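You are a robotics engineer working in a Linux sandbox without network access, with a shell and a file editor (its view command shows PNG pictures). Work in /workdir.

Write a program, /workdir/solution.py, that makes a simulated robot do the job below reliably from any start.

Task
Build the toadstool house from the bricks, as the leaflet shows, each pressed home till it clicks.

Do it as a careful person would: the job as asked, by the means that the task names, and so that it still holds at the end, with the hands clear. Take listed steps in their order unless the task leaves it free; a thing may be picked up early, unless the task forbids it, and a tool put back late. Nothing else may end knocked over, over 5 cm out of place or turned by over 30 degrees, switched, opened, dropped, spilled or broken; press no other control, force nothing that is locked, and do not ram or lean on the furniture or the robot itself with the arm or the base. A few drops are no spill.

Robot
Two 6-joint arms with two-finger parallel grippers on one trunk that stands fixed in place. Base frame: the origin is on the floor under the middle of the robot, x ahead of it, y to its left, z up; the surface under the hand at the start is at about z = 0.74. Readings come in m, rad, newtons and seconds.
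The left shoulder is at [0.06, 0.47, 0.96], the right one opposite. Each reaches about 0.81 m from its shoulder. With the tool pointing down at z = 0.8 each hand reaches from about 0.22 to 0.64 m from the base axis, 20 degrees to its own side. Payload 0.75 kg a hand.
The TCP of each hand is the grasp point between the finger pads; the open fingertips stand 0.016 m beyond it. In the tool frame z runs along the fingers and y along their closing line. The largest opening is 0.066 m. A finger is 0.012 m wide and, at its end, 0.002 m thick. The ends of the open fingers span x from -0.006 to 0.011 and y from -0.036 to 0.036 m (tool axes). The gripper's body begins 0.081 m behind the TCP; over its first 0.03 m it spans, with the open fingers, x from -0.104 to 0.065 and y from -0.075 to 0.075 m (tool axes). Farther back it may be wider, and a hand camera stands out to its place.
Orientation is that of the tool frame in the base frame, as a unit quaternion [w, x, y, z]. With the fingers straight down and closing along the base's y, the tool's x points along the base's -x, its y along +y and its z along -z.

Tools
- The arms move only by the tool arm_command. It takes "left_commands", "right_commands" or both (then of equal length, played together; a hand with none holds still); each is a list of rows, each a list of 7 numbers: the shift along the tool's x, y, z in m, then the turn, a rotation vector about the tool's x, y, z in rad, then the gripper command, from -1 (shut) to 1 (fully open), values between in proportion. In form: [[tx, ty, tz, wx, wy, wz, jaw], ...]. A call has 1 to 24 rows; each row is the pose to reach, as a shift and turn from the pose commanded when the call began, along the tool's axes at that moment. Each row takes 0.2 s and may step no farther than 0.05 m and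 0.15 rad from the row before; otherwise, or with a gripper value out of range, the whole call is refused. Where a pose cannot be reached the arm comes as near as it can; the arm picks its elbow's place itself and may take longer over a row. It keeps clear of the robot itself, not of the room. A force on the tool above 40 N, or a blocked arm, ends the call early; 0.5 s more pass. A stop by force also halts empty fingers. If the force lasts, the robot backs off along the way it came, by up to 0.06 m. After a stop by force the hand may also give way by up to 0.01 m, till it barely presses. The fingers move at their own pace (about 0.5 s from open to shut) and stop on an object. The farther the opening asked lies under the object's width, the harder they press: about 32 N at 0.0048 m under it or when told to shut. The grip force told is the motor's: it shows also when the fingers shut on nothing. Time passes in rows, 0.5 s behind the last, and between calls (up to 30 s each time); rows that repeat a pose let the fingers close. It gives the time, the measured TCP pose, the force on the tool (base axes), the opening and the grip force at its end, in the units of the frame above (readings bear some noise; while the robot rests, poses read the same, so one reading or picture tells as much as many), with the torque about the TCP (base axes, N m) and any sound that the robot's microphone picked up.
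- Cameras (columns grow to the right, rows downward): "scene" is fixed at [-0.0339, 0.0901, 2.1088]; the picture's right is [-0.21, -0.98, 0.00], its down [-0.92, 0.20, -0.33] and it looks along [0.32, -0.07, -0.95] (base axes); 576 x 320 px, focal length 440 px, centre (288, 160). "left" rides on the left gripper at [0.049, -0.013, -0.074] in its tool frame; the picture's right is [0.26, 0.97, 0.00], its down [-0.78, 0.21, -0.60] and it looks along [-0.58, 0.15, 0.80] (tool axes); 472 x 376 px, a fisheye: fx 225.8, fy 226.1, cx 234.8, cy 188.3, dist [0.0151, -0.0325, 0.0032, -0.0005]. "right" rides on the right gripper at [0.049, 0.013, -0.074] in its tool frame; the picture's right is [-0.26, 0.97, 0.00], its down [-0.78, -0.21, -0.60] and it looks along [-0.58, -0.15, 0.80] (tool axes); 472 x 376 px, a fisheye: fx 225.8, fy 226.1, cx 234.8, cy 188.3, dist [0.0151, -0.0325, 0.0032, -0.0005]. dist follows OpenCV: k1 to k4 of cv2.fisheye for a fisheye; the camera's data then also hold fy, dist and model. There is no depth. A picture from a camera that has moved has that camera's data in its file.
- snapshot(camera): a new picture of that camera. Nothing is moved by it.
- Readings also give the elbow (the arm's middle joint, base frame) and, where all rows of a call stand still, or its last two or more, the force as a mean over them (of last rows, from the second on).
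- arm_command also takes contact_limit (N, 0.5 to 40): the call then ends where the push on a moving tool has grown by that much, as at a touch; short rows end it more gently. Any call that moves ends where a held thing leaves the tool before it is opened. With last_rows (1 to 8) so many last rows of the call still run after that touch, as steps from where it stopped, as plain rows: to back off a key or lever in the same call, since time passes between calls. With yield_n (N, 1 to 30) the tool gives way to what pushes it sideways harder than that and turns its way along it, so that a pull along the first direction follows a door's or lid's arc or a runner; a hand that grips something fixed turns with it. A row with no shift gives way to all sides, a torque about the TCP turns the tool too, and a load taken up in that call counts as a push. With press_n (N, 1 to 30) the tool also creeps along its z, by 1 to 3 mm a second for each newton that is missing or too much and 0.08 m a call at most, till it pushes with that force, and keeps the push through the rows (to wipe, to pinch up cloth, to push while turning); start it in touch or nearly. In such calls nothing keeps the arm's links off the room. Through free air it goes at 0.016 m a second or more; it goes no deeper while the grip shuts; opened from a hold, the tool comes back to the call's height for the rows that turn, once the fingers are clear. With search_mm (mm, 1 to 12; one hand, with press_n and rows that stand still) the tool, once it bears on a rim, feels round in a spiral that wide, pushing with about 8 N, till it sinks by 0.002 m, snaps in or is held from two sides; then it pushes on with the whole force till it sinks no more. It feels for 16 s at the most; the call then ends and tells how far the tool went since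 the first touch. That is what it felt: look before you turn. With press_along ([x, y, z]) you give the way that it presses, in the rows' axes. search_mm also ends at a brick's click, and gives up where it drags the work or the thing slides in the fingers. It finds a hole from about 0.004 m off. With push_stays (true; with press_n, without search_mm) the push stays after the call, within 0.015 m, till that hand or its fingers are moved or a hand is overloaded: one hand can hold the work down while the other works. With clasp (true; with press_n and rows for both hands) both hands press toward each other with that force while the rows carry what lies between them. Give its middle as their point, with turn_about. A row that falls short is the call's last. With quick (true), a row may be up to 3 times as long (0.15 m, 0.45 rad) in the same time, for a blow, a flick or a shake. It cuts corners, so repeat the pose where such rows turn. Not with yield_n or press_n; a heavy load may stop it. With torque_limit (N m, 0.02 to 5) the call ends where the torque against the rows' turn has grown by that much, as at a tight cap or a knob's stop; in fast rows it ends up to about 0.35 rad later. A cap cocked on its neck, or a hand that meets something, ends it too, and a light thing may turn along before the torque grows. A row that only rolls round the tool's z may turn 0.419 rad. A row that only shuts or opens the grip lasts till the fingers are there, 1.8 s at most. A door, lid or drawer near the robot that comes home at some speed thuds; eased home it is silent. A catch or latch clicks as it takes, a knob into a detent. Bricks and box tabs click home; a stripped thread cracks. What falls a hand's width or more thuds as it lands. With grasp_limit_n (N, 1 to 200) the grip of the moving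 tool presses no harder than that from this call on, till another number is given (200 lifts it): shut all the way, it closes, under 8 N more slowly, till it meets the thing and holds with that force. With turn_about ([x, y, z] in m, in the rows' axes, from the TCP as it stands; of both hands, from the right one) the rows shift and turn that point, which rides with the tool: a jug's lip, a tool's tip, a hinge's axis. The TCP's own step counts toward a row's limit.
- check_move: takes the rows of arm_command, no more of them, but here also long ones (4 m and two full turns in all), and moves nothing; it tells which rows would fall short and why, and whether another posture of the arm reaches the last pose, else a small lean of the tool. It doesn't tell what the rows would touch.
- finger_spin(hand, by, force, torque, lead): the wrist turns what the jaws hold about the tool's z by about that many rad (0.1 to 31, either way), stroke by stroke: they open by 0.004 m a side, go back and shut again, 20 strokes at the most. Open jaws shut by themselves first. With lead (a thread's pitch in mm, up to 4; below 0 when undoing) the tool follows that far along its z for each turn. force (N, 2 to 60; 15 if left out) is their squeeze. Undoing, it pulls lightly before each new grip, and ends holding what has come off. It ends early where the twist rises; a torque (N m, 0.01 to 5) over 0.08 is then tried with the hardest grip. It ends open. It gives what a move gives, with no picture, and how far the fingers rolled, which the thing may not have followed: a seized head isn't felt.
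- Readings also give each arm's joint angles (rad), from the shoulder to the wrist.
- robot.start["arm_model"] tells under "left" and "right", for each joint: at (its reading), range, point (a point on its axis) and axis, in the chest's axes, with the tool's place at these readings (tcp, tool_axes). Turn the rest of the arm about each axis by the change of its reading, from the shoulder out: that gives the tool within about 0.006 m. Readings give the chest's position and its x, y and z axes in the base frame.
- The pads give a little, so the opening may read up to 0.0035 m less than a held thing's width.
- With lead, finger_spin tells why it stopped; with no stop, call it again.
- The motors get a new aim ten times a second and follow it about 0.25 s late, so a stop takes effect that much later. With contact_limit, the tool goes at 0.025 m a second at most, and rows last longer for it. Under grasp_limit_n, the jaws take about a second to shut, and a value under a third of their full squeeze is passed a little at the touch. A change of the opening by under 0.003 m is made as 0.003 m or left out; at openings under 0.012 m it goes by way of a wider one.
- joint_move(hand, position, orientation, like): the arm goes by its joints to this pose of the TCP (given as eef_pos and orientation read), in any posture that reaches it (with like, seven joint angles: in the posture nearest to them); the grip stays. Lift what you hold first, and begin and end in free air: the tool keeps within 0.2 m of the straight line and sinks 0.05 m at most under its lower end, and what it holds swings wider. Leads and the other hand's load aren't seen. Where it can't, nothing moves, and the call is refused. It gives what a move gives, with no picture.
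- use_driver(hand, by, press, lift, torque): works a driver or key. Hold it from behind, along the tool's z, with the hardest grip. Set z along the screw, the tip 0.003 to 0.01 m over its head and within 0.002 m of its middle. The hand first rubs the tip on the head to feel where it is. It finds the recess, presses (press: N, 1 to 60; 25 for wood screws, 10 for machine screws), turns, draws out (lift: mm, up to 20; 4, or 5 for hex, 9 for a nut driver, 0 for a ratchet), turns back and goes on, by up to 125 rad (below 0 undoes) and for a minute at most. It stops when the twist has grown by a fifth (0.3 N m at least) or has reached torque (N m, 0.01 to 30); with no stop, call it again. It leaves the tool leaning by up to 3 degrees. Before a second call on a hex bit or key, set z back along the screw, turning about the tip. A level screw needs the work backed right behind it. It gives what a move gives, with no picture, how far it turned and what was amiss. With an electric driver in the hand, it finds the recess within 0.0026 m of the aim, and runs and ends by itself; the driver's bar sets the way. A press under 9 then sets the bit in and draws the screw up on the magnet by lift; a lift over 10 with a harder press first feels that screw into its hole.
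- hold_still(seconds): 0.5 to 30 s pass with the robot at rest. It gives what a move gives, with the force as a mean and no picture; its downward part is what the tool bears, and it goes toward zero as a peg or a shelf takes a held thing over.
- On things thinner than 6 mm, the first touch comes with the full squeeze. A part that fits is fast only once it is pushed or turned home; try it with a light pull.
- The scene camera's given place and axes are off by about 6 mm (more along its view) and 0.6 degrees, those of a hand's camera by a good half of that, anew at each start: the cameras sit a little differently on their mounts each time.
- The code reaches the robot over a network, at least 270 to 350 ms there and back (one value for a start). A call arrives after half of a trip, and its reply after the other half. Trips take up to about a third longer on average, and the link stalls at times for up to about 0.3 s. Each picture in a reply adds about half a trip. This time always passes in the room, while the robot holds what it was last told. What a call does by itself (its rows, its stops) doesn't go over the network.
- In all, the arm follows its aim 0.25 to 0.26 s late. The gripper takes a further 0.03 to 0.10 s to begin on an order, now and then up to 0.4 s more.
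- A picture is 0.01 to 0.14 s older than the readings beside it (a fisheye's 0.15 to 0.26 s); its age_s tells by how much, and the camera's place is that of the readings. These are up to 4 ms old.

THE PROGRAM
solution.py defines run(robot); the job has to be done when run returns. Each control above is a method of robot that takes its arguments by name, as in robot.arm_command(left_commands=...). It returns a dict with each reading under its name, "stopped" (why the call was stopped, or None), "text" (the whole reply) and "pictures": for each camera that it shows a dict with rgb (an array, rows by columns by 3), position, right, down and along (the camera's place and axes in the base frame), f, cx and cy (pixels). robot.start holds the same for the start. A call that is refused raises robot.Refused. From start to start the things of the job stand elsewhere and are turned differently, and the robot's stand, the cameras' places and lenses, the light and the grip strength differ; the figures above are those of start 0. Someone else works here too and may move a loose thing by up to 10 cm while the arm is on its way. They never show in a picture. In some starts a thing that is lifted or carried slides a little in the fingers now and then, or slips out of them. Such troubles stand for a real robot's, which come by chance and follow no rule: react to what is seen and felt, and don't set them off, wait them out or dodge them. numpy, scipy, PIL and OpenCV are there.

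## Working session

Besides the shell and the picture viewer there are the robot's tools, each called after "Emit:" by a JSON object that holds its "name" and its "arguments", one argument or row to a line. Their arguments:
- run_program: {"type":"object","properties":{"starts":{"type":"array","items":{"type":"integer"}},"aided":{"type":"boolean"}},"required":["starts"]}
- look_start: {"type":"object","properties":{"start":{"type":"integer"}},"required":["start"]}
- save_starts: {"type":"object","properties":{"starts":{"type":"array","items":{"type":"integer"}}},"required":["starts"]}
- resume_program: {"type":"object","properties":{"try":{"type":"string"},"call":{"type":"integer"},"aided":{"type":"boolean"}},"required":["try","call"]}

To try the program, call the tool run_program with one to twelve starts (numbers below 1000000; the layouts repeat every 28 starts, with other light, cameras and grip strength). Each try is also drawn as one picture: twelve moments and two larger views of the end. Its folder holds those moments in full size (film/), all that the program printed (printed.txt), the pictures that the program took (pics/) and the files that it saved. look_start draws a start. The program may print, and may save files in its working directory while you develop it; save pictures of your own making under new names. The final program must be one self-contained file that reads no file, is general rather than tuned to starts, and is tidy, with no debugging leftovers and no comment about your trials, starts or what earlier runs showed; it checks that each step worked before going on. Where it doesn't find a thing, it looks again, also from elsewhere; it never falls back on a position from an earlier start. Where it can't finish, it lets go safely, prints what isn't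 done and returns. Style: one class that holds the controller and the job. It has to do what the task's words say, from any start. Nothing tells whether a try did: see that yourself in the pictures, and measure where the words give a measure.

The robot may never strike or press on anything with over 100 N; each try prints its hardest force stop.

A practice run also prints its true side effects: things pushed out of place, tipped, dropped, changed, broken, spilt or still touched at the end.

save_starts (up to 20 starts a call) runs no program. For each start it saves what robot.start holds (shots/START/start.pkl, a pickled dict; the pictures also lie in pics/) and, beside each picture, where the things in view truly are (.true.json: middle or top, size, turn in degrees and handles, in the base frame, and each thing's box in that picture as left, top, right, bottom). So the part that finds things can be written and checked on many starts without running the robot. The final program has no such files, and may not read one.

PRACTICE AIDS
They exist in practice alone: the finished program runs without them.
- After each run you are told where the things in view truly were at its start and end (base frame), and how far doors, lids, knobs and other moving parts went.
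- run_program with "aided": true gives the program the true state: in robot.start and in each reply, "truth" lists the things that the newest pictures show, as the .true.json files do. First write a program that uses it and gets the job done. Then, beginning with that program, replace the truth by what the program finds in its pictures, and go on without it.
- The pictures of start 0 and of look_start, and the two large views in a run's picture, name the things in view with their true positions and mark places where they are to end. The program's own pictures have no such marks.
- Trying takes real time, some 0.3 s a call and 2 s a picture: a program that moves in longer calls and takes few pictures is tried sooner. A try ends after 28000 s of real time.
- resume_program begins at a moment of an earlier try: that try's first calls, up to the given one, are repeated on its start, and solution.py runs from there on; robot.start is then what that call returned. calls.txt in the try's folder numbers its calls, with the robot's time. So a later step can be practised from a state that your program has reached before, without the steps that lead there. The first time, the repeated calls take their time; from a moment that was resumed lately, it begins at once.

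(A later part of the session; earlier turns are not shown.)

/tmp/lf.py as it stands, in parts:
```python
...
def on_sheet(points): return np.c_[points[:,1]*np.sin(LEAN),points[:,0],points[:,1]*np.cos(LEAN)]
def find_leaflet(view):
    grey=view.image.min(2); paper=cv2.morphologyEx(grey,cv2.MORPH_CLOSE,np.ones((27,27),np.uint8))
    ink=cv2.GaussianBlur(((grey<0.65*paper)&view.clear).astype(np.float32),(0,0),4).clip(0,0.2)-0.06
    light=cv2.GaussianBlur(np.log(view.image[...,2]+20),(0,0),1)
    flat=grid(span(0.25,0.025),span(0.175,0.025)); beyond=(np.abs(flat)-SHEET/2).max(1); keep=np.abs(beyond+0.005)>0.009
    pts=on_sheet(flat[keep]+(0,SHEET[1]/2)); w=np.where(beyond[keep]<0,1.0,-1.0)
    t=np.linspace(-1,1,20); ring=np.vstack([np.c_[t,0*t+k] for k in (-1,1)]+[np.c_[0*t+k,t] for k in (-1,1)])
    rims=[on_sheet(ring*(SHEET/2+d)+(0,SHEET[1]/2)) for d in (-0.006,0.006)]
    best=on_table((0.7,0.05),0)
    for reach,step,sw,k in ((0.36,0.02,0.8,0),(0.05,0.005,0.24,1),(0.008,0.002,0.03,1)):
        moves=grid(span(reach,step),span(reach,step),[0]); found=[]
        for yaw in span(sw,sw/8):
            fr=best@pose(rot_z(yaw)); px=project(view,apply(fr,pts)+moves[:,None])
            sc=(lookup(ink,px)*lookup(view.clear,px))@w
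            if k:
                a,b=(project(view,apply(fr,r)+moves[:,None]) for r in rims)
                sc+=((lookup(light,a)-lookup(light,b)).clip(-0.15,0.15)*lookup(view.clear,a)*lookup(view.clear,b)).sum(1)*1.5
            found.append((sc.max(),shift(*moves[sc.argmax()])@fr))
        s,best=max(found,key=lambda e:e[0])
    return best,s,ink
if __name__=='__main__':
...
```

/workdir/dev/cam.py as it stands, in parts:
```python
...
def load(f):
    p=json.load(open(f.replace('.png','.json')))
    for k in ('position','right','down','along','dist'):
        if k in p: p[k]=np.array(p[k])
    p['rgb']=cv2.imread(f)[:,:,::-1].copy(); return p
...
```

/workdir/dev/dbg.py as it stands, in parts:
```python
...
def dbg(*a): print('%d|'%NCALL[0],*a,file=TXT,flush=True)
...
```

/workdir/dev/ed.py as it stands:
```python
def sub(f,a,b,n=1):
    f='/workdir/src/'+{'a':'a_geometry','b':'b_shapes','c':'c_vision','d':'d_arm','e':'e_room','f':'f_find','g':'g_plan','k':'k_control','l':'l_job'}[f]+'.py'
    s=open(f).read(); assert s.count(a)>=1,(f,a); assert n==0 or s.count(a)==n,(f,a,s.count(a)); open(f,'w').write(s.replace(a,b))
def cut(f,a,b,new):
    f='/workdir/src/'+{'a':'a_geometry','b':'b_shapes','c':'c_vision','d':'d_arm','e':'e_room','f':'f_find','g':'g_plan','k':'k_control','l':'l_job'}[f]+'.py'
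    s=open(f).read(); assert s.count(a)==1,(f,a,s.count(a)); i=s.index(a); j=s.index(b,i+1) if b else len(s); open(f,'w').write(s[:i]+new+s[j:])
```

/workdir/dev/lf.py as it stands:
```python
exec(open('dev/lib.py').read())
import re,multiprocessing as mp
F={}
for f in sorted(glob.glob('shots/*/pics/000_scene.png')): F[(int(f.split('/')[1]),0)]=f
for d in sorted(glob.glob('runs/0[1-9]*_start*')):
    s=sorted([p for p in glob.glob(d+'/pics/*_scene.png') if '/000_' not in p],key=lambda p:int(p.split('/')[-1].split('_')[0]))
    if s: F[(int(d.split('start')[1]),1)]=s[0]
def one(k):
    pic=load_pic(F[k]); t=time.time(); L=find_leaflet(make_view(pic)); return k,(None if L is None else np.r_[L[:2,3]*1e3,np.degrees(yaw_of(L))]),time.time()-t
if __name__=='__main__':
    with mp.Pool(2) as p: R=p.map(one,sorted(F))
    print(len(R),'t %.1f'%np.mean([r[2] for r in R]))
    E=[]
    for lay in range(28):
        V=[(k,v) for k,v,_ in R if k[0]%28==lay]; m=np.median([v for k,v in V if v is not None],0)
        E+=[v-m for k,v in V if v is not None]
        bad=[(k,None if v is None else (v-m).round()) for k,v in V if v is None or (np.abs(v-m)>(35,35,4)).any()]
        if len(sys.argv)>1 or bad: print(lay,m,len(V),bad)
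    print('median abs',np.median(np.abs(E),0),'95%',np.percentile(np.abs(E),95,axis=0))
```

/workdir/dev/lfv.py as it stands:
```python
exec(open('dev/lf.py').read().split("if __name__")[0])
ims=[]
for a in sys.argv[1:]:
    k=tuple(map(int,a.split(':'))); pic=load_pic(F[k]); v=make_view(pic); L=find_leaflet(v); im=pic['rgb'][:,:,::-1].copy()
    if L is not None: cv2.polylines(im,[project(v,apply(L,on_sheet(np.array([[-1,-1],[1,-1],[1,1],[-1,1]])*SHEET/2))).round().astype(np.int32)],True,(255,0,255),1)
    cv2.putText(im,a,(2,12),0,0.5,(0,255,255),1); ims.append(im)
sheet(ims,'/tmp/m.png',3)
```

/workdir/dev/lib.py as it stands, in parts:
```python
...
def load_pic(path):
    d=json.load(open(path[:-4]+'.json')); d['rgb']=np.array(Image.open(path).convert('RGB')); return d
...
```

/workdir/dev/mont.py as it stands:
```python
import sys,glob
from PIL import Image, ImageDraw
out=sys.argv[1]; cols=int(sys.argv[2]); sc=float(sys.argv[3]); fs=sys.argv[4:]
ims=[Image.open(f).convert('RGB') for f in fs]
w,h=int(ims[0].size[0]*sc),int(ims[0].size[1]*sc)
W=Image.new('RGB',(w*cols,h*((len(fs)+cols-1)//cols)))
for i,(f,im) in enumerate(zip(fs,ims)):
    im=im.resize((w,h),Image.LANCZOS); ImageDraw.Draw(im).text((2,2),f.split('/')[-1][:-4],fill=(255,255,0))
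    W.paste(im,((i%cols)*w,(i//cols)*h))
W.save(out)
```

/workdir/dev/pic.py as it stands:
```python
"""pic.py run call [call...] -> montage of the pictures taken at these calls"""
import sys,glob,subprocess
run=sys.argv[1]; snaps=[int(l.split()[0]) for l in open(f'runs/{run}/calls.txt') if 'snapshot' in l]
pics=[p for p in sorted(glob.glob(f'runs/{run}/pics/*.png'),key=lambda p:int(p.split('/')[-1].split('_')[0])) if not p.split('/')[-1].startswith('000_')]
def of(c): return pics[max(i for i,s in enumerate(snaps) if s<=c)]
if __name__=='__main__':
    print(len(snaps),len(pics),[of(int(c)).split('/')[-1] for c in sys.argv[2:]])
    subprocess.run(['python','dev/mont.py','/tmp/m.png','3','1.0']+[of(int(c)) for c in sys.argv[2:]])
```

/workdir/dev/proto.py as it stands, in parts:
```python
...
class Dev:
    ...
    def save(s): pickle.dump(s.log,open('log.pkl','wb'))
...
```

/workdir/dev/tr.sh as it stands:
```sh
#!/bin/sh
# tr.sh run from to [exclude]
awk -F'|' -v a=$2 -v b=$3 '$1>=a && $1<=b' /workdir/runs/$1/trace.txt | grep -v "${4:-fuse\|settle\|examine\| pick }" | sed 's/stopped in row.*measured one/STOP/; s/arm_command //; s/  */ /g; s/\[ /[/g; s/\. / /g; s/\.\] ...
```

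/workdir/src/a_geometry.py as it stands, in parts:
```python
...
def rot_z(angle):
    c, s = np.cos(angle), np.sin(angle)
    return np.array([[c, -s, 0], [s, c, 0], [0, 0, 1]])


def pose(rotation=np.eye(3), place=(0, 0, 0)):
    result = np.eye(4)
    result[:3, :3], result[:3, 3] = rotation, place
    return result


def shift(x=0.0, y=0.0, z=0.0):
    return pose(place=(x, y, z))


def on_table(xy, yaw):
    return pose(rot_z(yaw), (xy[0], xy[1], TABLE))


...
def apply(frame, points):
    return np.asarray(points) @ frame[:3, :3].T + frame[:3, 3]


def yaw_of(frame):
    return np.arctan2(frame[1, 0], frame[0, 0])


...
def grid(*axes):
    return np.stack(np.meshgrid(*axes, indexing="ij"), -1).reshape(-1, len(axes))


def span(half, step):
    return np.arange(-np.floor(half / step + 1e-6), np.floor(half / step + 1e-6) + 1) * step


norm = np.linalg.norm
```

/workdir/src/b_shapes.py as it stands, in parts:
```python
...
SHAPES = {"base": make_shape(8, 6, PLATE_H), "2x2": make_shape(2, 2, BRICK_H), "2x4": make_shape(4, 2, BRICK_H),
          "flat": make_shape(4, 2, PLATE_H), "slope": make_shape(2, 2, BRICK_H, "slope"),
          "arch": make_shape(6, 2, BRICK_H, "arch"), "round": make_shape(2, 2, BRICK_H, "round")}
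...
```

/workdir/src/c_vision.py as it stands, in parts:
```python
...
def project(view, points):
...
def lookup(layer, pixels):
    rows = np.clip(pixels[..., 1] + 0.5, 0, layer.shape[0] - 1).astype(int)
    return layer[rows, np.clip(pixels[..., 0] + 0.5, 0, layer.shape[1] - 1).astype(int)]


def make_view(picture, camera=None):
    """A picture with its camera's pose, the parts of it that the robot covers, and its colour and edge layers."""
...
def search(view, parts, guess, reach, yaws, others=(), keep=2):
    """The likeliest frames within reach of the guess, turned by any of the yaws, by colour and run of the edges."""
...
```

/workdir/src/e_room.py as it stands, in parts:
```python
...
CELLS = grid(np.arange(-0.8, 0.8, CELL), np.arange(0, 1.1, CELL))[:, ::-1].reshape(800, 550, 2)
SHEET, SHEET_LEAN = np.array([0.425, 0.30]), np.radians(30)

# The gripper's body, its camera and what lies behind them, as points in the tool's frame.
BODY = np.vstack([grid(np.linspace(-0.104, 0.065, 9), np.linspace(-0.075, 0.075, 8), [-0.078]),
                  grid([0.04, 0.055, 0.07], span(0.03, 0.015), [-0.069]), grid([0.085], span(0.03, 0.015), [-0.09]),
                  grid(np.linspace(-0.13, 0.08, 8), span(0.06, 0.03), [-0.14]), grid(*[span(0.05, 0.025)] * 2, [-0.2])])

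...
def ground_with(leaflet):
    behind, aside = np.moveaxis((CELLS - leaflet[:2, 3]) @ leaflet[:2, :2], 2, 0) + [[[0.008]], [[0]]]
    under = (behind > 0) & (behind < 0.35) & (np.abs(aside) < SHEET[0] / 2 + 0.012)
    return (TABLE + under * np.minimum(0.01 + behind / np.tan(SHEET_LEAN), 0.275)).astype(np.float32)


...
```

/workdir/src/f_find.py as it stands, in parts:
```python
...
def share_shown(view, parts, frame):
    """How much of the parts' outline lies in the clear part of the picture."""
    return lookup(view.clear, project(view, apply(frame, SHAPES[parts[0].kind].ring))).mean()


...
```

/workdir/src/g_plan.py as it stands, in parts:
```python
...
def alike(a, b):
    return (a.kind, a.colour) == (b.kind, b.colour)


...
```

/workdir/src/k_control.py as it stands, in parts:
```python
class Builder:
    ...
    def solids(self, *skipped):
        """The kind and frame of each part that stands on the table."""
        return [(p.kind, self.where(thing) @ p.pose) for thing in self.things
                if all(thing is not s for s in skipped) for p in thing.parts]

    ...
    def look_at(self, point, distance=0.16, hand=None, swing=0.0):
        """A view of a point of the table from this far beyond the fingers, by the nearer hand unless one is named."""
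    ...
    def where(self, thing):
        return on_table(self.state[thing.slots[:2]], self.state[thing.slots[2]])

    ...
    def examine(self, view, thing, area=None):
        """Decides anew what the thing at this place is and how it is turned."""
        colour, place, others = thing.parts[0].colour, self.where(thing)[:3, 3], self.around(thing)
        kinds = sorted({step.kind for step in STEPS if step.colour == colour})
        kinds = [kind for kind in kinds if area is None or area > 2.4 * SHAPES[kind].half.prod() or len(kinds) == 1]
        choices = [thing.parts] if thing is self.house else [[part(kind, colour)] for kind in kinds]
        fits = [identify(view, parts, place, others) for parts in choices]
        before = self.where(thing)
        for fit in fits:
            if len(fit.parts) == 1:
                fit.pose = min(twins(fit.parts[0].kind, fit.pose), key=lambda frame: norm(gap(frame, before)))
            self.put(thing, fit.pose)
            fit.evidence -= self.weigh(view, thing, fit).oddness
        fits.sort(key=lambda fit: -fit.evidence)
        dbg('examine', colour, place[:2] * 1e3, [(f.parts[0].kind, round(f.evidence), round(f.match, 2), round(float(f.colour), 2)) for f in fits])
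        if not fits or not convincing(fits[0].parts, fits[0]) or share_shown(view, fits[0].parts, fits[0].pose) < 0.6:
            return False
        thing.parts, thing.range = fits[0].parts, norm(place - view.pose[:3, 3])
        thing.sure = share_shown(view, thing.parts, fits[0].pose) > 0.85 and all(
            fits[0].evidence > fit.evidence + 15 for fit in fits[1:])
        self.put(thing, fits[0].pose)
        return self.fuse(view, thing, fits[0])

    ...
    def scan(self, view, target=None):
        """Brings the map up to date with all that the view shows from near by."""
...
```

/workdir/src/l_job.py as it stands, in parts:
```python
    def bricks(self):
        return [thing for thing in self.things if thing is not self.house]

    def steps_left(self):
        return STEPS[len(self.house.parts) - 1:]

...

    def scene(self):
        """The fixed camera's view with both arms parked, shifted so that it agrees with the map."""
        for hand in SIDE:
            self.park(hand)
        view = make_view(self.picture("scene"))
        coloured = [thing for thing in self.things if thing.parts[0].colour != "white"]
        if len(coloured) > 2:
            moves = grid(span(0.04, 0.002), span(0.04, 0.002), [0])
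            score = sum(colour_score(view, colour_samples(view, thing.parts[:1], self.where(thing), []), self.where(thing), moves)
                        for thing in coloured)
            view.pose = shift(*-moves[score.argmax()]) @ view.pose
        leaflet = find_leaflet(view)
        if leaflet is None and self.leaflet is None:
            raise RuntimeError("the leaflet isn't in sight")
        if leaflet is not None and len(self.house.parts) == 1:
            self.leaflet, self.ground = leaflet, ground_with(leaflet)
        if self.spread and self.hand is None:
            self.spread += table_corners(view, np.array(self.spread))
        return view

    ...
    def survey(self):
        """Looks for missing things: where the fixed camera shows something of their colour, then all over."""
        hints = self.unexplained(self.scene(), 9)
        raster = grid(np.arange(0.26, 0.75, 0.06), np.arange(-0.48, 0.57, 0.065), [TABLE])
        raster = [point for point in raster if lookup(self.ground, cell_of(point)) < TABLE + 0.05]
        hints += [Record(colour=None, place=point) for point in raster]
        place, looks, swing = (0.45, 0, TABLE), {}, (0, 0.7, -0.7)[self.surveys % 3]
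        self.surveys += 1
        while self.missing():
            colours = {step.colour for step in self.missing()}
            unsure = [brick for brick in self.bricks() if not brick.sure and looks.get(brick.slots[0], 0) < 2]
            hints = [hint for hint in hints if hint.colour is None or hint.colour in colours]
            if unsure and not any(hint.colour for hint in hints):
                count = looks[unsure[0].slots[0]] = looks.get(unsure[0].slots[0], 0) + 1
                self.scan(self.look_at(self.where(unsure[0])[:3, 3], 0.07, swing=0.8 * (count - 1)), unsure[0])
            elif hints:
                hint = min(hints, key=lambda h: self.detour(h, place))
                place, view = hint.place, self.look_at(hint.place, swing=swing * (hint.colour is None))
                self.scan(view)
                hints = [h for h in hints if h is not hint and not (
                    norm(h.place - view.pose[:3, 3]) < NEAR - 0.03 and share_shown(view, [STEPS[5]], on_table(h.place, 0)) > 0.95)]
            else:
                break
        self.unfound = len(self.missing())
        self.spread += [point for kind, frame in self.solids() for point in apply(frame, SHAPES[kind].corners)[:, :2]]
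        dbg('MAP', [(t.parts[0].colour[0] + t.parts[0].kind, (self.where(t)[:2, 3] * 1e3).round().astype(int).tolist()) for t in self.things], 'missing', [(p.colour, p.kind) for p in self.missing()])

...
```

View /tmp/m.png

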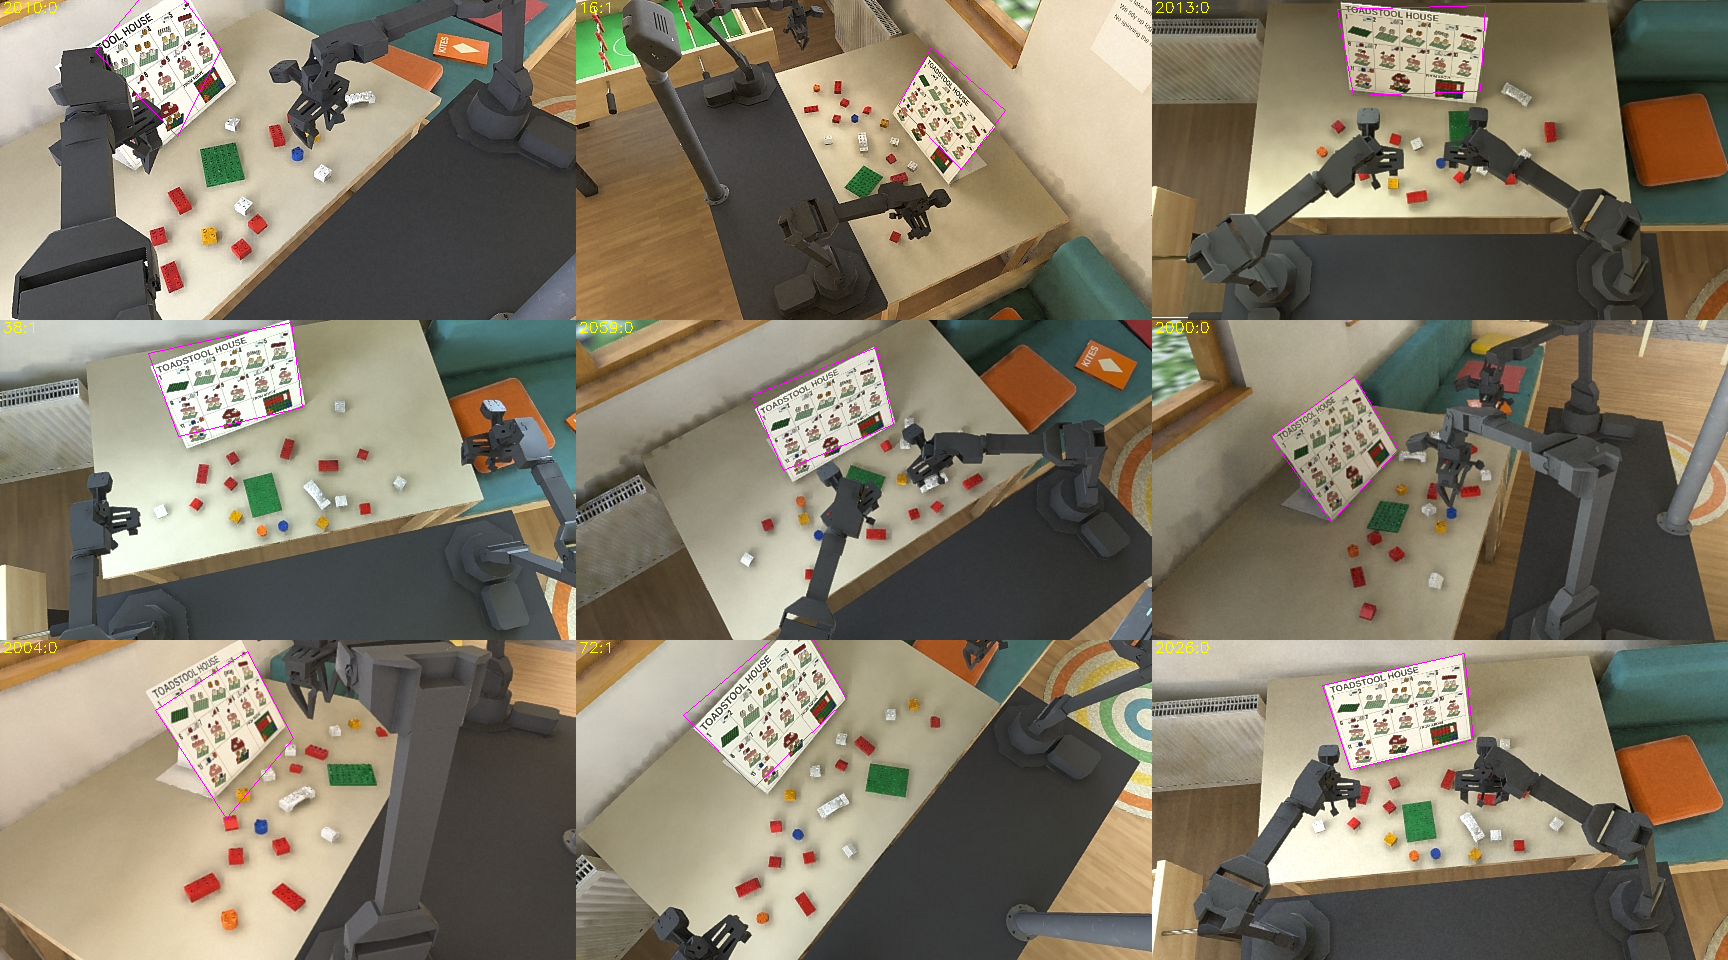

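```bash
cd /workdir; export OMP_NUM_THREADS=1 OPENBLAS_NUM_THREADS=1; cat > /tmp/t.py <<'EOF'
exec(open('dev/lf.py').read().split("if __name__")[0])
ys,xs=np.arange(0.17,-0.171,-0.0025),np.arange(0.2325,-0.2326,-0.0025)
flat=grid(ys,xs)[:,::-1]
def rect(k):
    pic=load_pic(F[k]); v=make_view(pic); L=find_leaflet(v)
    uv=project(v,apply(L,on_sheet(flat))).astype(np.float32).reshape(len(ys),len(xs),2)
    return cv2.remap(pic['rgb'],uv[...,0],uv[...,1],cv2.INTER_LINEAR), lookup(v.clear,uv).mean()
with mp.Pool(2) as p: R=p.map(rect,[k for k in sorted(F) if k[0]<28 and k[1]==0 or 2000<=k[0]<2028])
good=np.array([r for r,c in R if c>0.97]); print(len(good))
med=np.median(good,0).astype(np.uint8); np.save('/tmp/leaf.npy',med)
im=np.vstack([np.hstack([g for g in good[i*7:i*7+7]]) for i in range(3)])
big=cv2.resize(med,None,fx=3,fy=3)
cv2.imwrite('/tmp/m.png',np.hstack([im,big])[:,:,::-1])
EOF
python /tmp/t.py
```

```text
24
```

View /tmp/m.png

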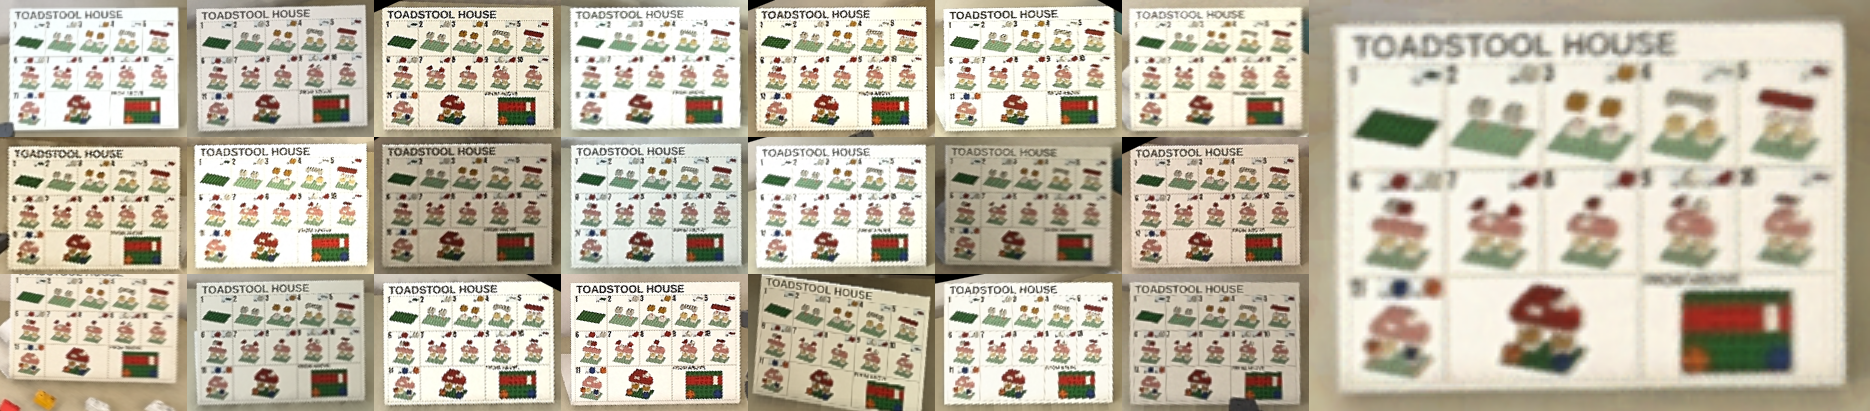

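```bash
cd /workdir; export OMP_NUM_THREADS=1 OPENBLAS_NUM_THREADS=1; cat > /tmp/e.py <<'EOF'
import numpy as np,cv2
exec(open('/workdir/dev/ed.py').read())
med=np.load('/tmp/leaf.npy').astype(np.float32); g=med.min(2); ys,xs=np.arange(0.17,-0.171,-0.0025),np.arange(0.2325,-0.2326,-0.0025)
g[(np.abs(ys)>0.146)]=np.percentile(g,90); g[:,np.abs(xs)>0.208]=np.percentile(g,90)
g=cv2.GaussianBlur(g,(0,0),2.4)
T=np.array([[g[np.abs(ys-y).argmin(),np.abs(xs-x).argmin()] for x in np.arange(0.2,-0.201,-0.02)] for y in np.arange(0.14,-0.141,-0.02)])
T=((T.max()-T)/(T.max()-T.min())*9).round().astype(int); rows=[''.join(map(str,r)) for r in T]; print('\n'.join(rows))
txt='\n'.join('    '+' '.join(rows[i:i+5]) for i in range(0,15,5))
sub('e','''SHEET, SHEET_LEAN = np.array([0.425, 0.30]), np.radians(30)
''','''SHEET, SHEET_LEAN = np.array([0.425, 0.30]), np.radians(30)

# How dark the leaflet's print is, in squares of 0.02 m, row after row from its top.
PRINT = np.array([float(digit) for digit in """
%s""" if digit.isdigit()])
'''%txt)
cut('e','def find_leaflet(view):',None,'''def find_leaflet(view):
    """The frame of the leaflet's lower edge, where the picture is most like its print, or None."""
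    best, clear = on_table((0.7, 0.05), 0), view.clear.astype(np.float32)
    points = on_sheet(-grid(span(0.14, 0.02), span(0.2, 0.02))[:, ::-1])
    for reach, step, swing in ((0.33, 0.015, 0.75), (0.021, 0.003, 0.1)):
        blur = (0.005 + step / 4) * view.lens["f"] / norm(apply(best, points).mean(0) - view.pose[:3, 3])
        grey, share = (cv2.GaussianBlur(layer, (0, 0), blur) for layer in (view.image.min(2) * clear, clear))
        moves, found = grid(span(reach, step), span(reach, step), [0]), []
        for frame in (best @ pose(rot_z(yaw)) for yaw in span(swing, swing / 10)):
            pixels = project(view, apply(frame, points) + moves[:, None])
            shown = lookup(clear, pixels)
            count = shown.sum(1, keepdims=True) + 1e-6
            seen, due = (shown * (values - (shown * values).sum(1, keepdims=True) / count)
                         for values in (-lookup(grey / (share + 1e-6), pixels), PRINT))
            score = (seen * due).sum(1) / (norm(seen, axis=1) * norm(due, axis=1) + 1) * np.sqrt(shown.mean(1))
            found.append((score.max(), shift(*moves[score.argmax()]) @ frame))
        score, best = max(found, key=lambda entry: entry[0])
    dbg('LEAFLET %.2f' % score, best[:2, 3] * 1e3, np.degrees(yaw_of(best)).round())
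    return best if score > 0.55 else None
''')
EOF
python /tmp/e.py; cat > /tmp/p.py <<'EOF'
s=open('/workdir/dev/lf.py').read()
s=s.replace("def one(k):","SC=[]\ndef dbg(*a): SC.append(float(a[0].split()[1]))\ndef one(k):").replace("time.time()-t\n","(time.time()-t,SC[-1])\n").replace("np.mean([r[2] for r in R]))","np.mean([r[2][0] for r in R]),sorted((r[2][1],r[0]) for r in R)[:10],np.median([r[2][1] for r in R]))")
open('/workdir/dev/lf.py','w').write(s)
EOF
python /tmp/p.py; timeout 570 python dev/lf.py
```

```text
122222222122231000000
111221122112211111111
100110011112211111221
032112231235112311551
178715551343134412431
000011221233123312331
215220024002412232112
004102231041114211411
025302541254115411541
035313531253125312531
113221112111123331111
103110058410106888711
035310047810106998611
054410177710107999811
124311123411114555411
178 t 1.1 [(0.72, (77, 1)), (0.8, (2010, 0)), (0.81, (14, 0)), (0.81, (14, 1)), (0.81, (46, 1)), (0.82, (45, 1)), (0.82, (54, 1)), (0.83, (2012, 0)), (0.83, (2016, 0)), (0.83, (2021, 0))] 0.96
12 [724.  -61.   -7.4] 7 [((2000, 0), array([-6., 51.,  1.]))]
16 [598.  -44.5   3.7] 6 [((2004, 0), array([ 39., -32.,   0.]))]
median abs [5.2 3.  0. ] 95% [19.7 21.   1.1]
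```

```bash
cd /workdir; export OMP_NUM_THREADS=1 OPENBLAS_NUM_THREADS=1; python dev/lfv.py 2010:0 16:1 2013:0 38:1 77:1 2000:0 2004:0 72:1 14:0; cat > /tmp/t.py <<'EOF'
exec(open('dev/lf.py').read().split("if __name__")[0])
for st in (77,0,5,14,16,24,2010,2000,2004,2012):
    d=f'shots/{st}' if st!=77 else 'runs/036_start77'; out=[]
    for cam in ('scene','right','left'):
        L=find_leaflet(make_view(load_pic(f'{d}/pics/000_{cam}.png'))); out.append((SC[-1],None if L is None else np.r_[L[:2,3]*1e3,np.degrees(yaw_of(L))].round()))
    print(st,out)
EOF
python /tmp/t.py
```

```text
77 [(0.96, array([739.,  65.,  -3.])), (0.77, array([724.,  35.,  -4.])), (0.75, array([739.,  20.,  -4.]))]
0 [(0.97, array([700., 122., -13.])), (0.75, array([688., 101., -15.])), (0.61, array([721., 113., -12.]))]
5 [(0.98, array([658.,  77.,   2.])), (0.79, array([640., 110.,   2.])), (0.54, None)]
14 [(0.81, array([691., 116.,   5.])), (0.67, array([685., 116.,  10.])), (0.44, None)]
16 [(0.96, array([595., -31.,   4.])), (0.61, array([667., -40.,   1.])), (0.59, array([619., -34.,   0.]))]
24 [(0.98, array([ 781., -103.,    5.])), (0.96, array([ 796., -106.,    8.])), (0.48, None)]
2010 [(0.8, array([727.,  -7.,  10.])), (0.89, array([700., -40.,   5.])), (0.47, None)]
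2000 [(0.89, array([718., -10.,  -6.])), (0.85, array([727., -67.,   0.])), (0.47, None)]
2004 [(0.96, array([637., -76.,   4.])), (0.64, array([664., -43.,   1.])), (0.65, array([619., -37.,   3.]))]
2012 [(0.83, array([793., -97.,   5.])), (0.95, array([ 793., -106.,    9.])), (0.58, array([ 751., -130.,    7.]))]
```

View /tmp/m.png

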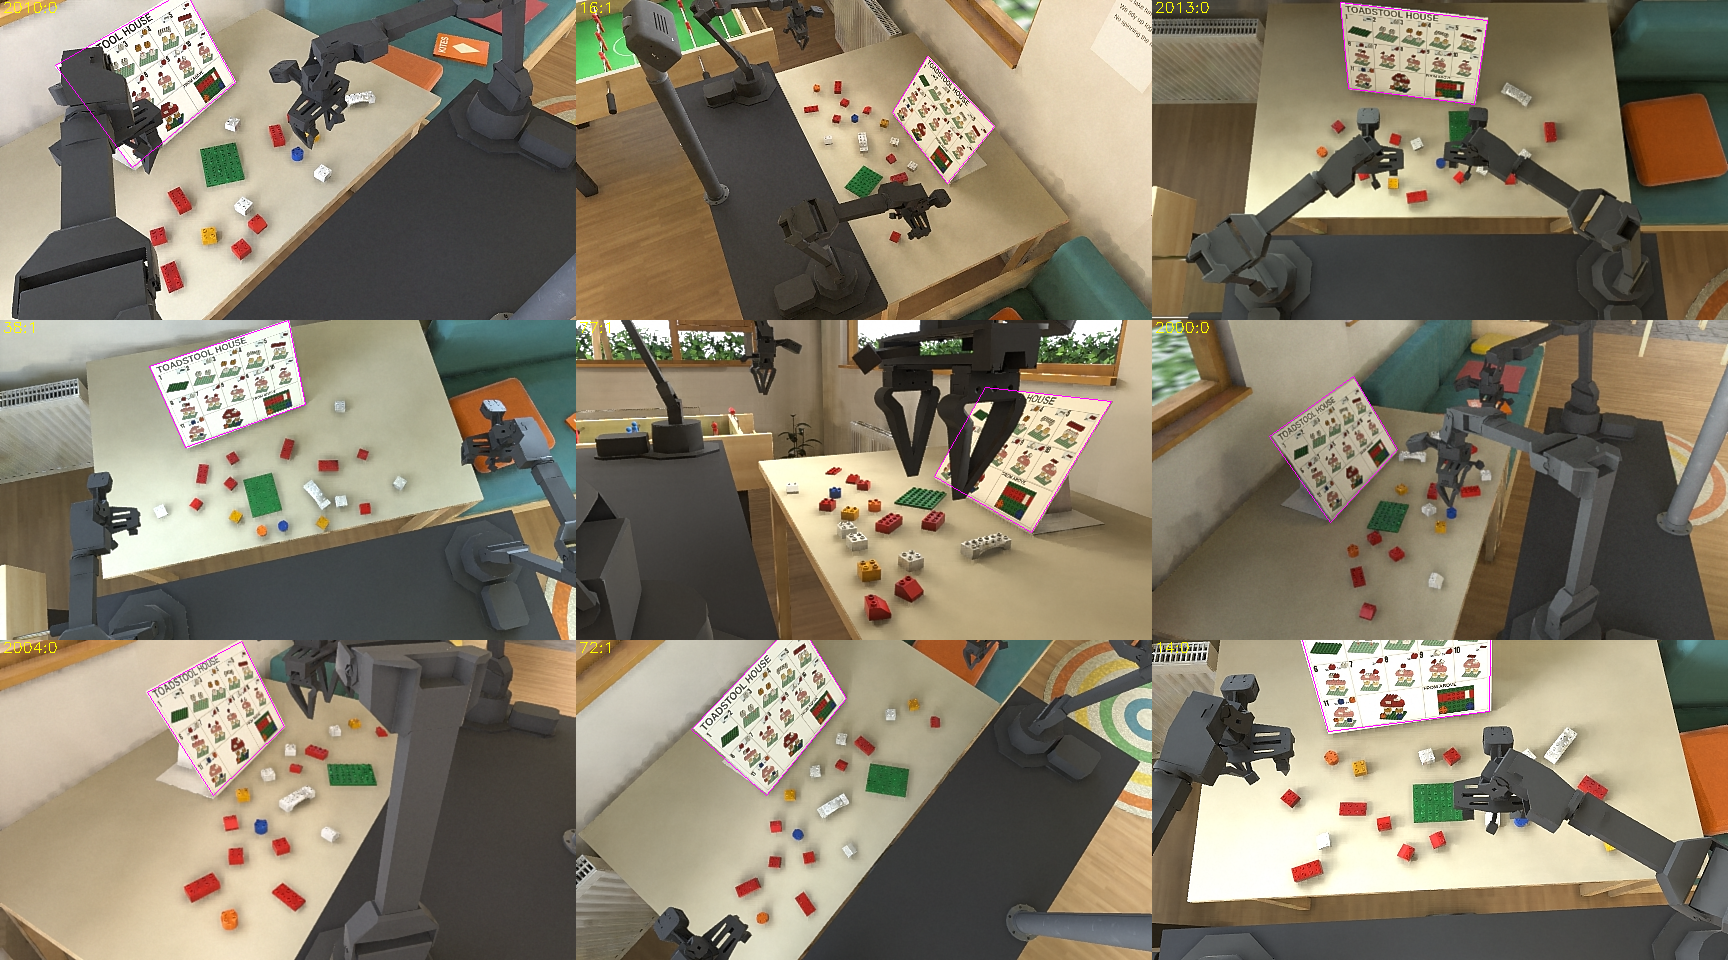

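```bash
cd /workdir; export OMP_NUM_THREADS=1 OPENBLAS_NUM_THREADS=1; dev/tr.sh 036_start67 28 32 zzz | grep white; python dev/pic.py 036_start67 17 30 32; python - <<'EOF'
import glob,re,collections,ast,numpy as np
D=collections.defaultdict(list)
for f in sorted(glob.glob('runs/03[3-6]_*/trace.txt')):
    L=open(f).read().split('\n')
    for l,n in zip(L,L[1:]):
        m=re.search(r'examine (\w+) \[(.*?)\] (\[.+\])',l)
        if m and 'fuse '+m.group(1) in n:
            v=ast.literal_eval(m.group(3))[0]; D[m.group(1),v[0]].append(v[1])
for k,v in sorted(D.items()): print(k,len(v),np.percentile(v,[1,3,10,50]).round(),sorted(v)[:8])
EOF
```

```text
30| examine white [310.1 -76.4] [('slope', 68, 0.54, 0.32), ('2x2', 33, 0.35, 0.51), ('arch', 21, 0.38, 0.4)]
30| fuse white slope [0 0 -0.7 -0 0.1 0 ] chi 0.0 match 0.54 col 0.32 n 122
30| fuse white slope [-0.1 -0 -0.6 -0.6 -1.1 -0.1] chi 0.6 match 0.73 col 0.73 n 138
30| examine white [304.1 -151.3] [('2x2', 172, 0.86, 0.9), ('slope', 150, 0.77, 0.88)]
30| fuse white 2x2 [-0 -0 0.2 -0.2 -0.2 0 ] chi 0.0 match 0.86 col 0.90 n 113
32| examine white [298.5 -153.3] [('2x2', 218, 0.87, 0.95), ('slope', 173, 0.82, 0.95), ('arch', -4, 0.27, 0.48)]
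32| fuse white 2x2 [-0 -0 0.3 -0.3 -0.5 0 ] chi 0.1 match 0.87 col 0.95 n 174
32| fuse white slope [10.1 3.6 -0.2 -1.1 -0.1 -2.5] chi 30.5 match 0.41 col 0.61 n 139
32| examine white [334.2 -305.7] [('2x2', 202, 0.85, 0.93), ('slope', 155, 0.77, 0.9)]
32| fuse white 2x2 [-0 -0 -0.1 -0.2 -0.1 0 ] chi 0.0 match 0.85 col 0.93 n 154
387 387 ['021_left.png', '038_right.png', '040_right.png']
('blue', 'round') 72 [ 82. 130. 138. 160.] [-33, 129, 130, 131, 132, 132, 135, 137]
('green', 'base') 55 [271. 495. 597. 825.] [19, 486, 500, 559, 591, 593, 603, 620]
('orange', 'round') 74 [121. 141. 152. 172.] [120, 122, 141, 141, 141, 145, 150, 151]
('red', '2x2') 147 [147. 161. 171. 199.] [115, 142, 152, 160, 161, 161, 162, 166]
('red', '2x4') 161 [187. 197. 209. 266.] [166, 179, 192, 195, 196, 197, 198, 200]
('red', 'flat') 81 [201. 208. 215. 266.] [194, 203, 206, 211, 211, 212, 212, 214]
('red', 'slope') 222 [138. 144. 149. 165.] [87, 136, 137, 140, 141, 143, 143, 144]
('white', '2x2') 241 [105. 116. 144. 181.] [45, 79, 101, 110, 111, 115, 116, 116]
('white', 'arch') 86 [187. 195. 217. 304.] [172, 190, 192, 197, 199, 202, 204, 213]
('white', 'slope') 116 [-39. -29.  34. 126.] [-59, -40, -35, -29, -29, -25, 3, 3]
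('yellow', '2x2') 158 [136. 156. 169. 193.] [82, 133, 138, 154, 156, 156, 157, 157]
```

View /tmp/m.png

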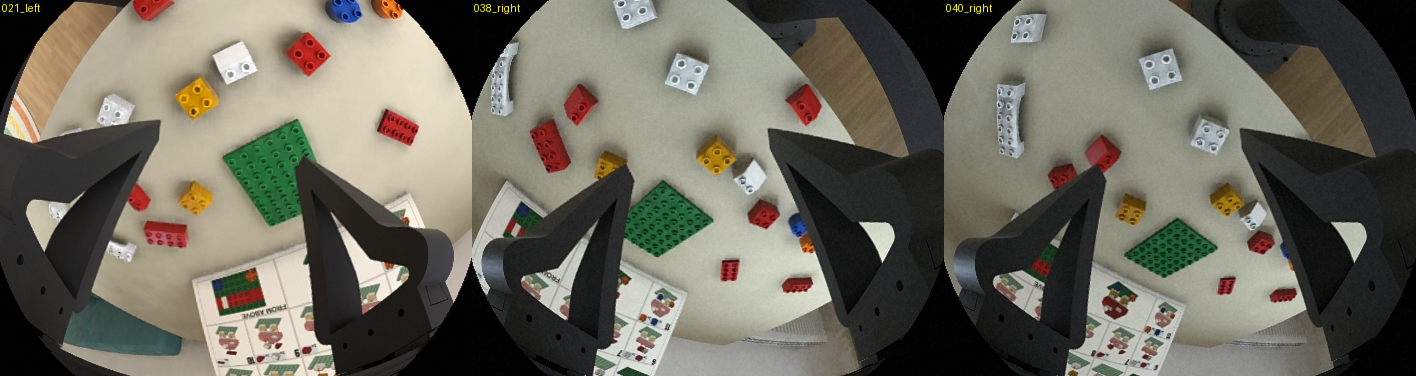

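```bash
cd /workdir; export OMP_NUM_THREADS=1 OPENBLAS_NUM_THREADS=1; cat > /tmp/e.py <<'EOF'
exec(open('/workdir/dev/ed.py').read())
sub('e','score > 0.55','score > 0.6')
sub('k','''        thing.sure = share_shown(view, thing.parts, fits[0].pose) > 0.85 and all(
            fits[0].evidence > fit.evidence + 15 for fit in fits[1:])
''','''        needed = max([95] + [fit.evidence + 15 for fit in fits[1:]])
        thing.sure = fits[0].evidence > needed and share_shown(view, thing.parts, fits[0].pose) > 0.85
''')
sub('l','''    def scene(self):
''','''    def suspect(self, brick):
        """Whether the brick may be another than it seems: it was seen badly, or there are too many of its kind."""
        mates = [other for other in self.bricks() if other.sure and alike(other.parts[0], brick.parts[0])]
        return not brick.sure or len(mates) > sum(alike(step, brick.parts[0]) for step in self.steps_left())

    def scene(self):
''')
sub('l','moves = grid(span(0.04, 0.002), span(0.04, 0.002), [0])','moves = grid(span(0.06, 0.002), span(0.06, 0.002), [0])')
cut('l','        leaflet = find_leaflet(view)\n','        if self.spread and self.hand is None','''        leaflet = find_leaflet(view) if len(self.house.parts) == 1 else None
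        for picture in self.robot.start["pictures"].values() if self.leaflet is None else ():
            leaflet = find_leaflet(make_view(picture)) if leaflet is None else leaflet
        if leaflet is not None:
            self.leaflet, self.ground = leaflet, ground_with(leaflet)
        if self.leaflet is None:
            raise RuntimeError("the leaflet isn't in sight")
''')
sub('l','''            unsure = [brick for brick in self.bricks() if not brick.sure and looks.get(brick.slots[0], 0) < 2]
''','''            unsure = [brick for brick in self.bricks() if self.suspect(brick) and looks.get(brick.slots[0], 0) < 2]
''')
sub('l','''                count = looks[unsure[0].slots[0]] = looks.get(unsure[0].slots[0], 0) + 1
                self.scan(self.look_at(self.where(unsure[0])[:3, 3], 0.07, swing=0.8 * (count - 1)), unsure[0])
''','''                brick = min(unsure, key=lambda other: (other.sure, looks.get(other.slots[0], 0)))
                count = looks[brick.slots[0]] = looks.get(brick.slots[0], 0) + 1
                brick.sure = False
                self.scan(self.look_at(self.where(brick)[:3, 3], 0.07, swing=0.8 * (count - 1)), brick)
''')
sub('l','''        self.spread += [point for kind, frame in self.solids() for point in apply(frame, SHAPES[kind].corners)[:, :2]]
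''','''        certain = self.solids(*(brick for brick in self.bricks() if not brick.sure))
        self.spread += [point for kind, frame in certain for point in apply(frame, SHAPES[kind].corners)[:, :2]]
''')
EOF
python /tmp/e.py; grep -n "MISHAP" runs/036_start108/trace.txt runs/036_start64/trace.txt; dev/tr.sh 036_start108 150 215 "fuse\|settle\|examine" | head -50
```

```text
runs/036_start108/trace.txt:177:157| MISHAP the fingers don't get round the brick 
runs/036_start108/trace.txt:182:165| MISHAP the fingers don't get round the brick 
runs/036_start64/trace.txt:100:74| MISHAP the brick has shifted in the fingers 
153| seat [0 0 1.1 -0 0 0 ] match 0.70 col 1.00 n 158
153| STEP 3 yellow 2x2 279.9 clicks 2 
153| BRING yellow 2x2 [669.1 168 ] left 0.54 0.0 [504 448] 0.54
157| pick [1.7 -1.3 11.9 -0.5 -0.7 0.3] [np.float64(0.0035), np.float64(0.0)]
157| MISHAP the fingers don't get round the brick 
161| BRING yellow 2x2 [671.5 165.8] left 0.54 0.0 [504 448] 0.54
165| pick [3.1 -1.3 16 -0.7 -0.8 0.2] [np.float64(0.0032), np.float64(0.0001)]
165| MISHAP the fingers don't get round the brick 
169| BRING yellow 2x2 [671.3 166.1] left 0.54 0.0 [504 448] 0.54
171| BRING yellow 2x2 [671.8 165.7] left 0.68 0.0 [504 448] 0.62
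175| pick [-0.6 0.3 -1.6 -0.2 0.3 0.2] [np.float64(0.0032), np.float64(0.0007)]
176| gripped 30.599999999999998
180| put [0.2 -1.5 0.4 -0.5 0.2 -0.1]
187| pick [-0.3 0.1 -0.9 -0 0.1 0.1] [np.float64(0.0042), np.float64(0.0001)]
188| gripped 30.900000000000002
191| held [-0 0.3 -0.7 0 0 -0.2] match 0.74 0.75 0.75 tilted by [-0 -0.1 -0.1 -0.3 0.1 0 ]
193| held [-0 0 -0 0 0 0] match 0.72 0.73 0.75 tilted by [-0.1 0.1 -0.3 -0.2 0.3 -0.5]
195| TRY 7 [-0.1 -7.8 43.4 -1.7 1.7 -0.4] [-6.5, 3.7, 9.6]
196| press 13 [0.7 -7.7 41.1 -1.6 0.7 -1.2] [1.5, -1.5, 14.9]
197| press 19 [0.7 -9.3 39.2 -2.2 -1 -2.8] [0.6, -0.5, 20.3]
200| held [0 -0 0 -0 -0 -0] match 0.73 0.73 0.73 tilted by [0.1 0 0.1 0.3 -0.2 -0 ]
200| raised 7.047745564765062
201| TRY 7 [-5.4 -1.1 38.7 2 -0.9 -3.1] [2.3, -1.5, 13.2]
202| press 13 [-5.9 -3 36.8 1.4 -2.9 -3.1] [0.3, -1.6, 16.5]
203| press 19 [-5.6 -4 34.1 0.2 -3.1 -3.2] [8.5, -4.9, 23.8]
206| held [0 -0 0 0 -0 -0] match 0.75 0.75 0.73 tilted by [0.1 0.1 0.1 0.4 -0.4 0 ]
206| raised 6.893660001167756
211| TRY 7 [-1.6 4.9 28.6 5.3 -5.6 1.8] [-5.0, 2.2, 7.7]
212| press 13 [-0.1 11.2 0.1 7.2 -5.8 1.7] [2.1, -1.0, 12.3]
213| press 19 [-0.7 8.9 -3.6 5.6 -5.8 1.6] [2.4, -1.6, 21.2]
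214| ** None click
214| press 25 [1 11.2 -10.1 5.6 -6.6 1.2] [4.3, -2.0, 25.9]
```

```bash
cd /workdir; export OMP_NUM_THREADS=1 OPENBLAS_NUM_THREADS=1; cat > /tmp/t.py <<'EOF'
exec(open('dev/lib.py').read())
np.set_printoptions(precision=3)
L=dict(pickle.load(open('runs/036_start108/log.pkl','rb')))
for c in (154,156,157,158,162,164,165,174,175):
    if c in L:
        q,p,o,f,w,aim=L[c]['left']; print(c,np.array(q),np.array(p),f,w,np.array(aim))
EOF
python /tmp/t.py; python dev/pic.py 036_start108 155 163 173; grep -n "^15[4-8] \|^16[2-6] " runs/036_start108/calls.txt | cut -c1-200
```

```text
154 [ 0.565  1.045  0.     0.812 -0.347  0.867  0.826] [0.646 0.16  0.8  ] [-3.4, 1.8, 2.2] 0.0656 [-0.563  1.038  0.8    0.349  0.868 -0.828]
156 [ 0.557  1.112  0.     0.728 -0.33   0.883  0.78 ] [0.654 0.16  0.785] [-13.7, 8.5, 1.3] 0.0476 [-0.552  1.108  0.708  0.328  0.886 -0.775]
157 [ 0.543  1.21   0.     0.565 -0.312  0.923  0.747] [0.669 0.159 0.776] [-21.3, 12.0, 5.5] 0.0476 [-0.539  1.223  0.547  0.309  0.924 -0.738]
158 [ 0.543  1.211  0.     0.569 -0.311  0.922  0.747] [0.669 0.16  0.774] [11.0, -7.0, -2.2] 0.0476 [-0.543  1.177  0.561  0.312  0.924 -0.748]
162 [ 0.56   1.058  0.     0.794 -0.326  0.874  0.782] [0.647 0.16  0.798] [-11.8, 7.9, 2.3] 0.0656 [-0.565  1.048  0.785  0.337  0.865 -0.795]
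164 [ 0.553  1.117  0.     0.719 -0.323  0.888  0.77 ] [0.654 0.161 0.785] [-14.9, 8.6, 2.6] 0.0476 [-0.551  1.108  0.708  0.328  0.885 -0.773]
165 [ 0.539  1.21   0.     0.555 -0.304  0.93   0.737] [0.671 0.16  0.78 ] [-22.6, 14.1, 5.3] 0.0476 [-0.538  1.224  0.545  0.308  0.924 -0.736]
174 [ 0.583  1.037  0.     0.944 -0.564  0.689  1.018] [0.65  0.162 0.782] [-10.8, 7.1, 2.6] 0.0476 [-0.58   1.033  0.925  0.567  0.693 -1.017]
175 [ 0.565  1.141  0.     0.803 -0.531  0.712  0.969] [0.667 0.163 0.761] [-12.7, 7.9, 2.7] 0.0476 [-0.564  1.132  0.792  0.536  0.712 -0.967]
122 122 ['185_left.png', '194_left.png', '205_left.png']
154:154 286.1 s arm_command
155:155 286.4 s snapshot
156:156 288.1 s arm_command
157:157 289.9 s arm_command
158:158 290.9 s arm_command
162:162 298.3 s arm_command
163:163 298.6 s snapshot
164:164 300.3 s arm_command
165:165 302.1 s arm_command
166:166 303.1 s arm_command
```

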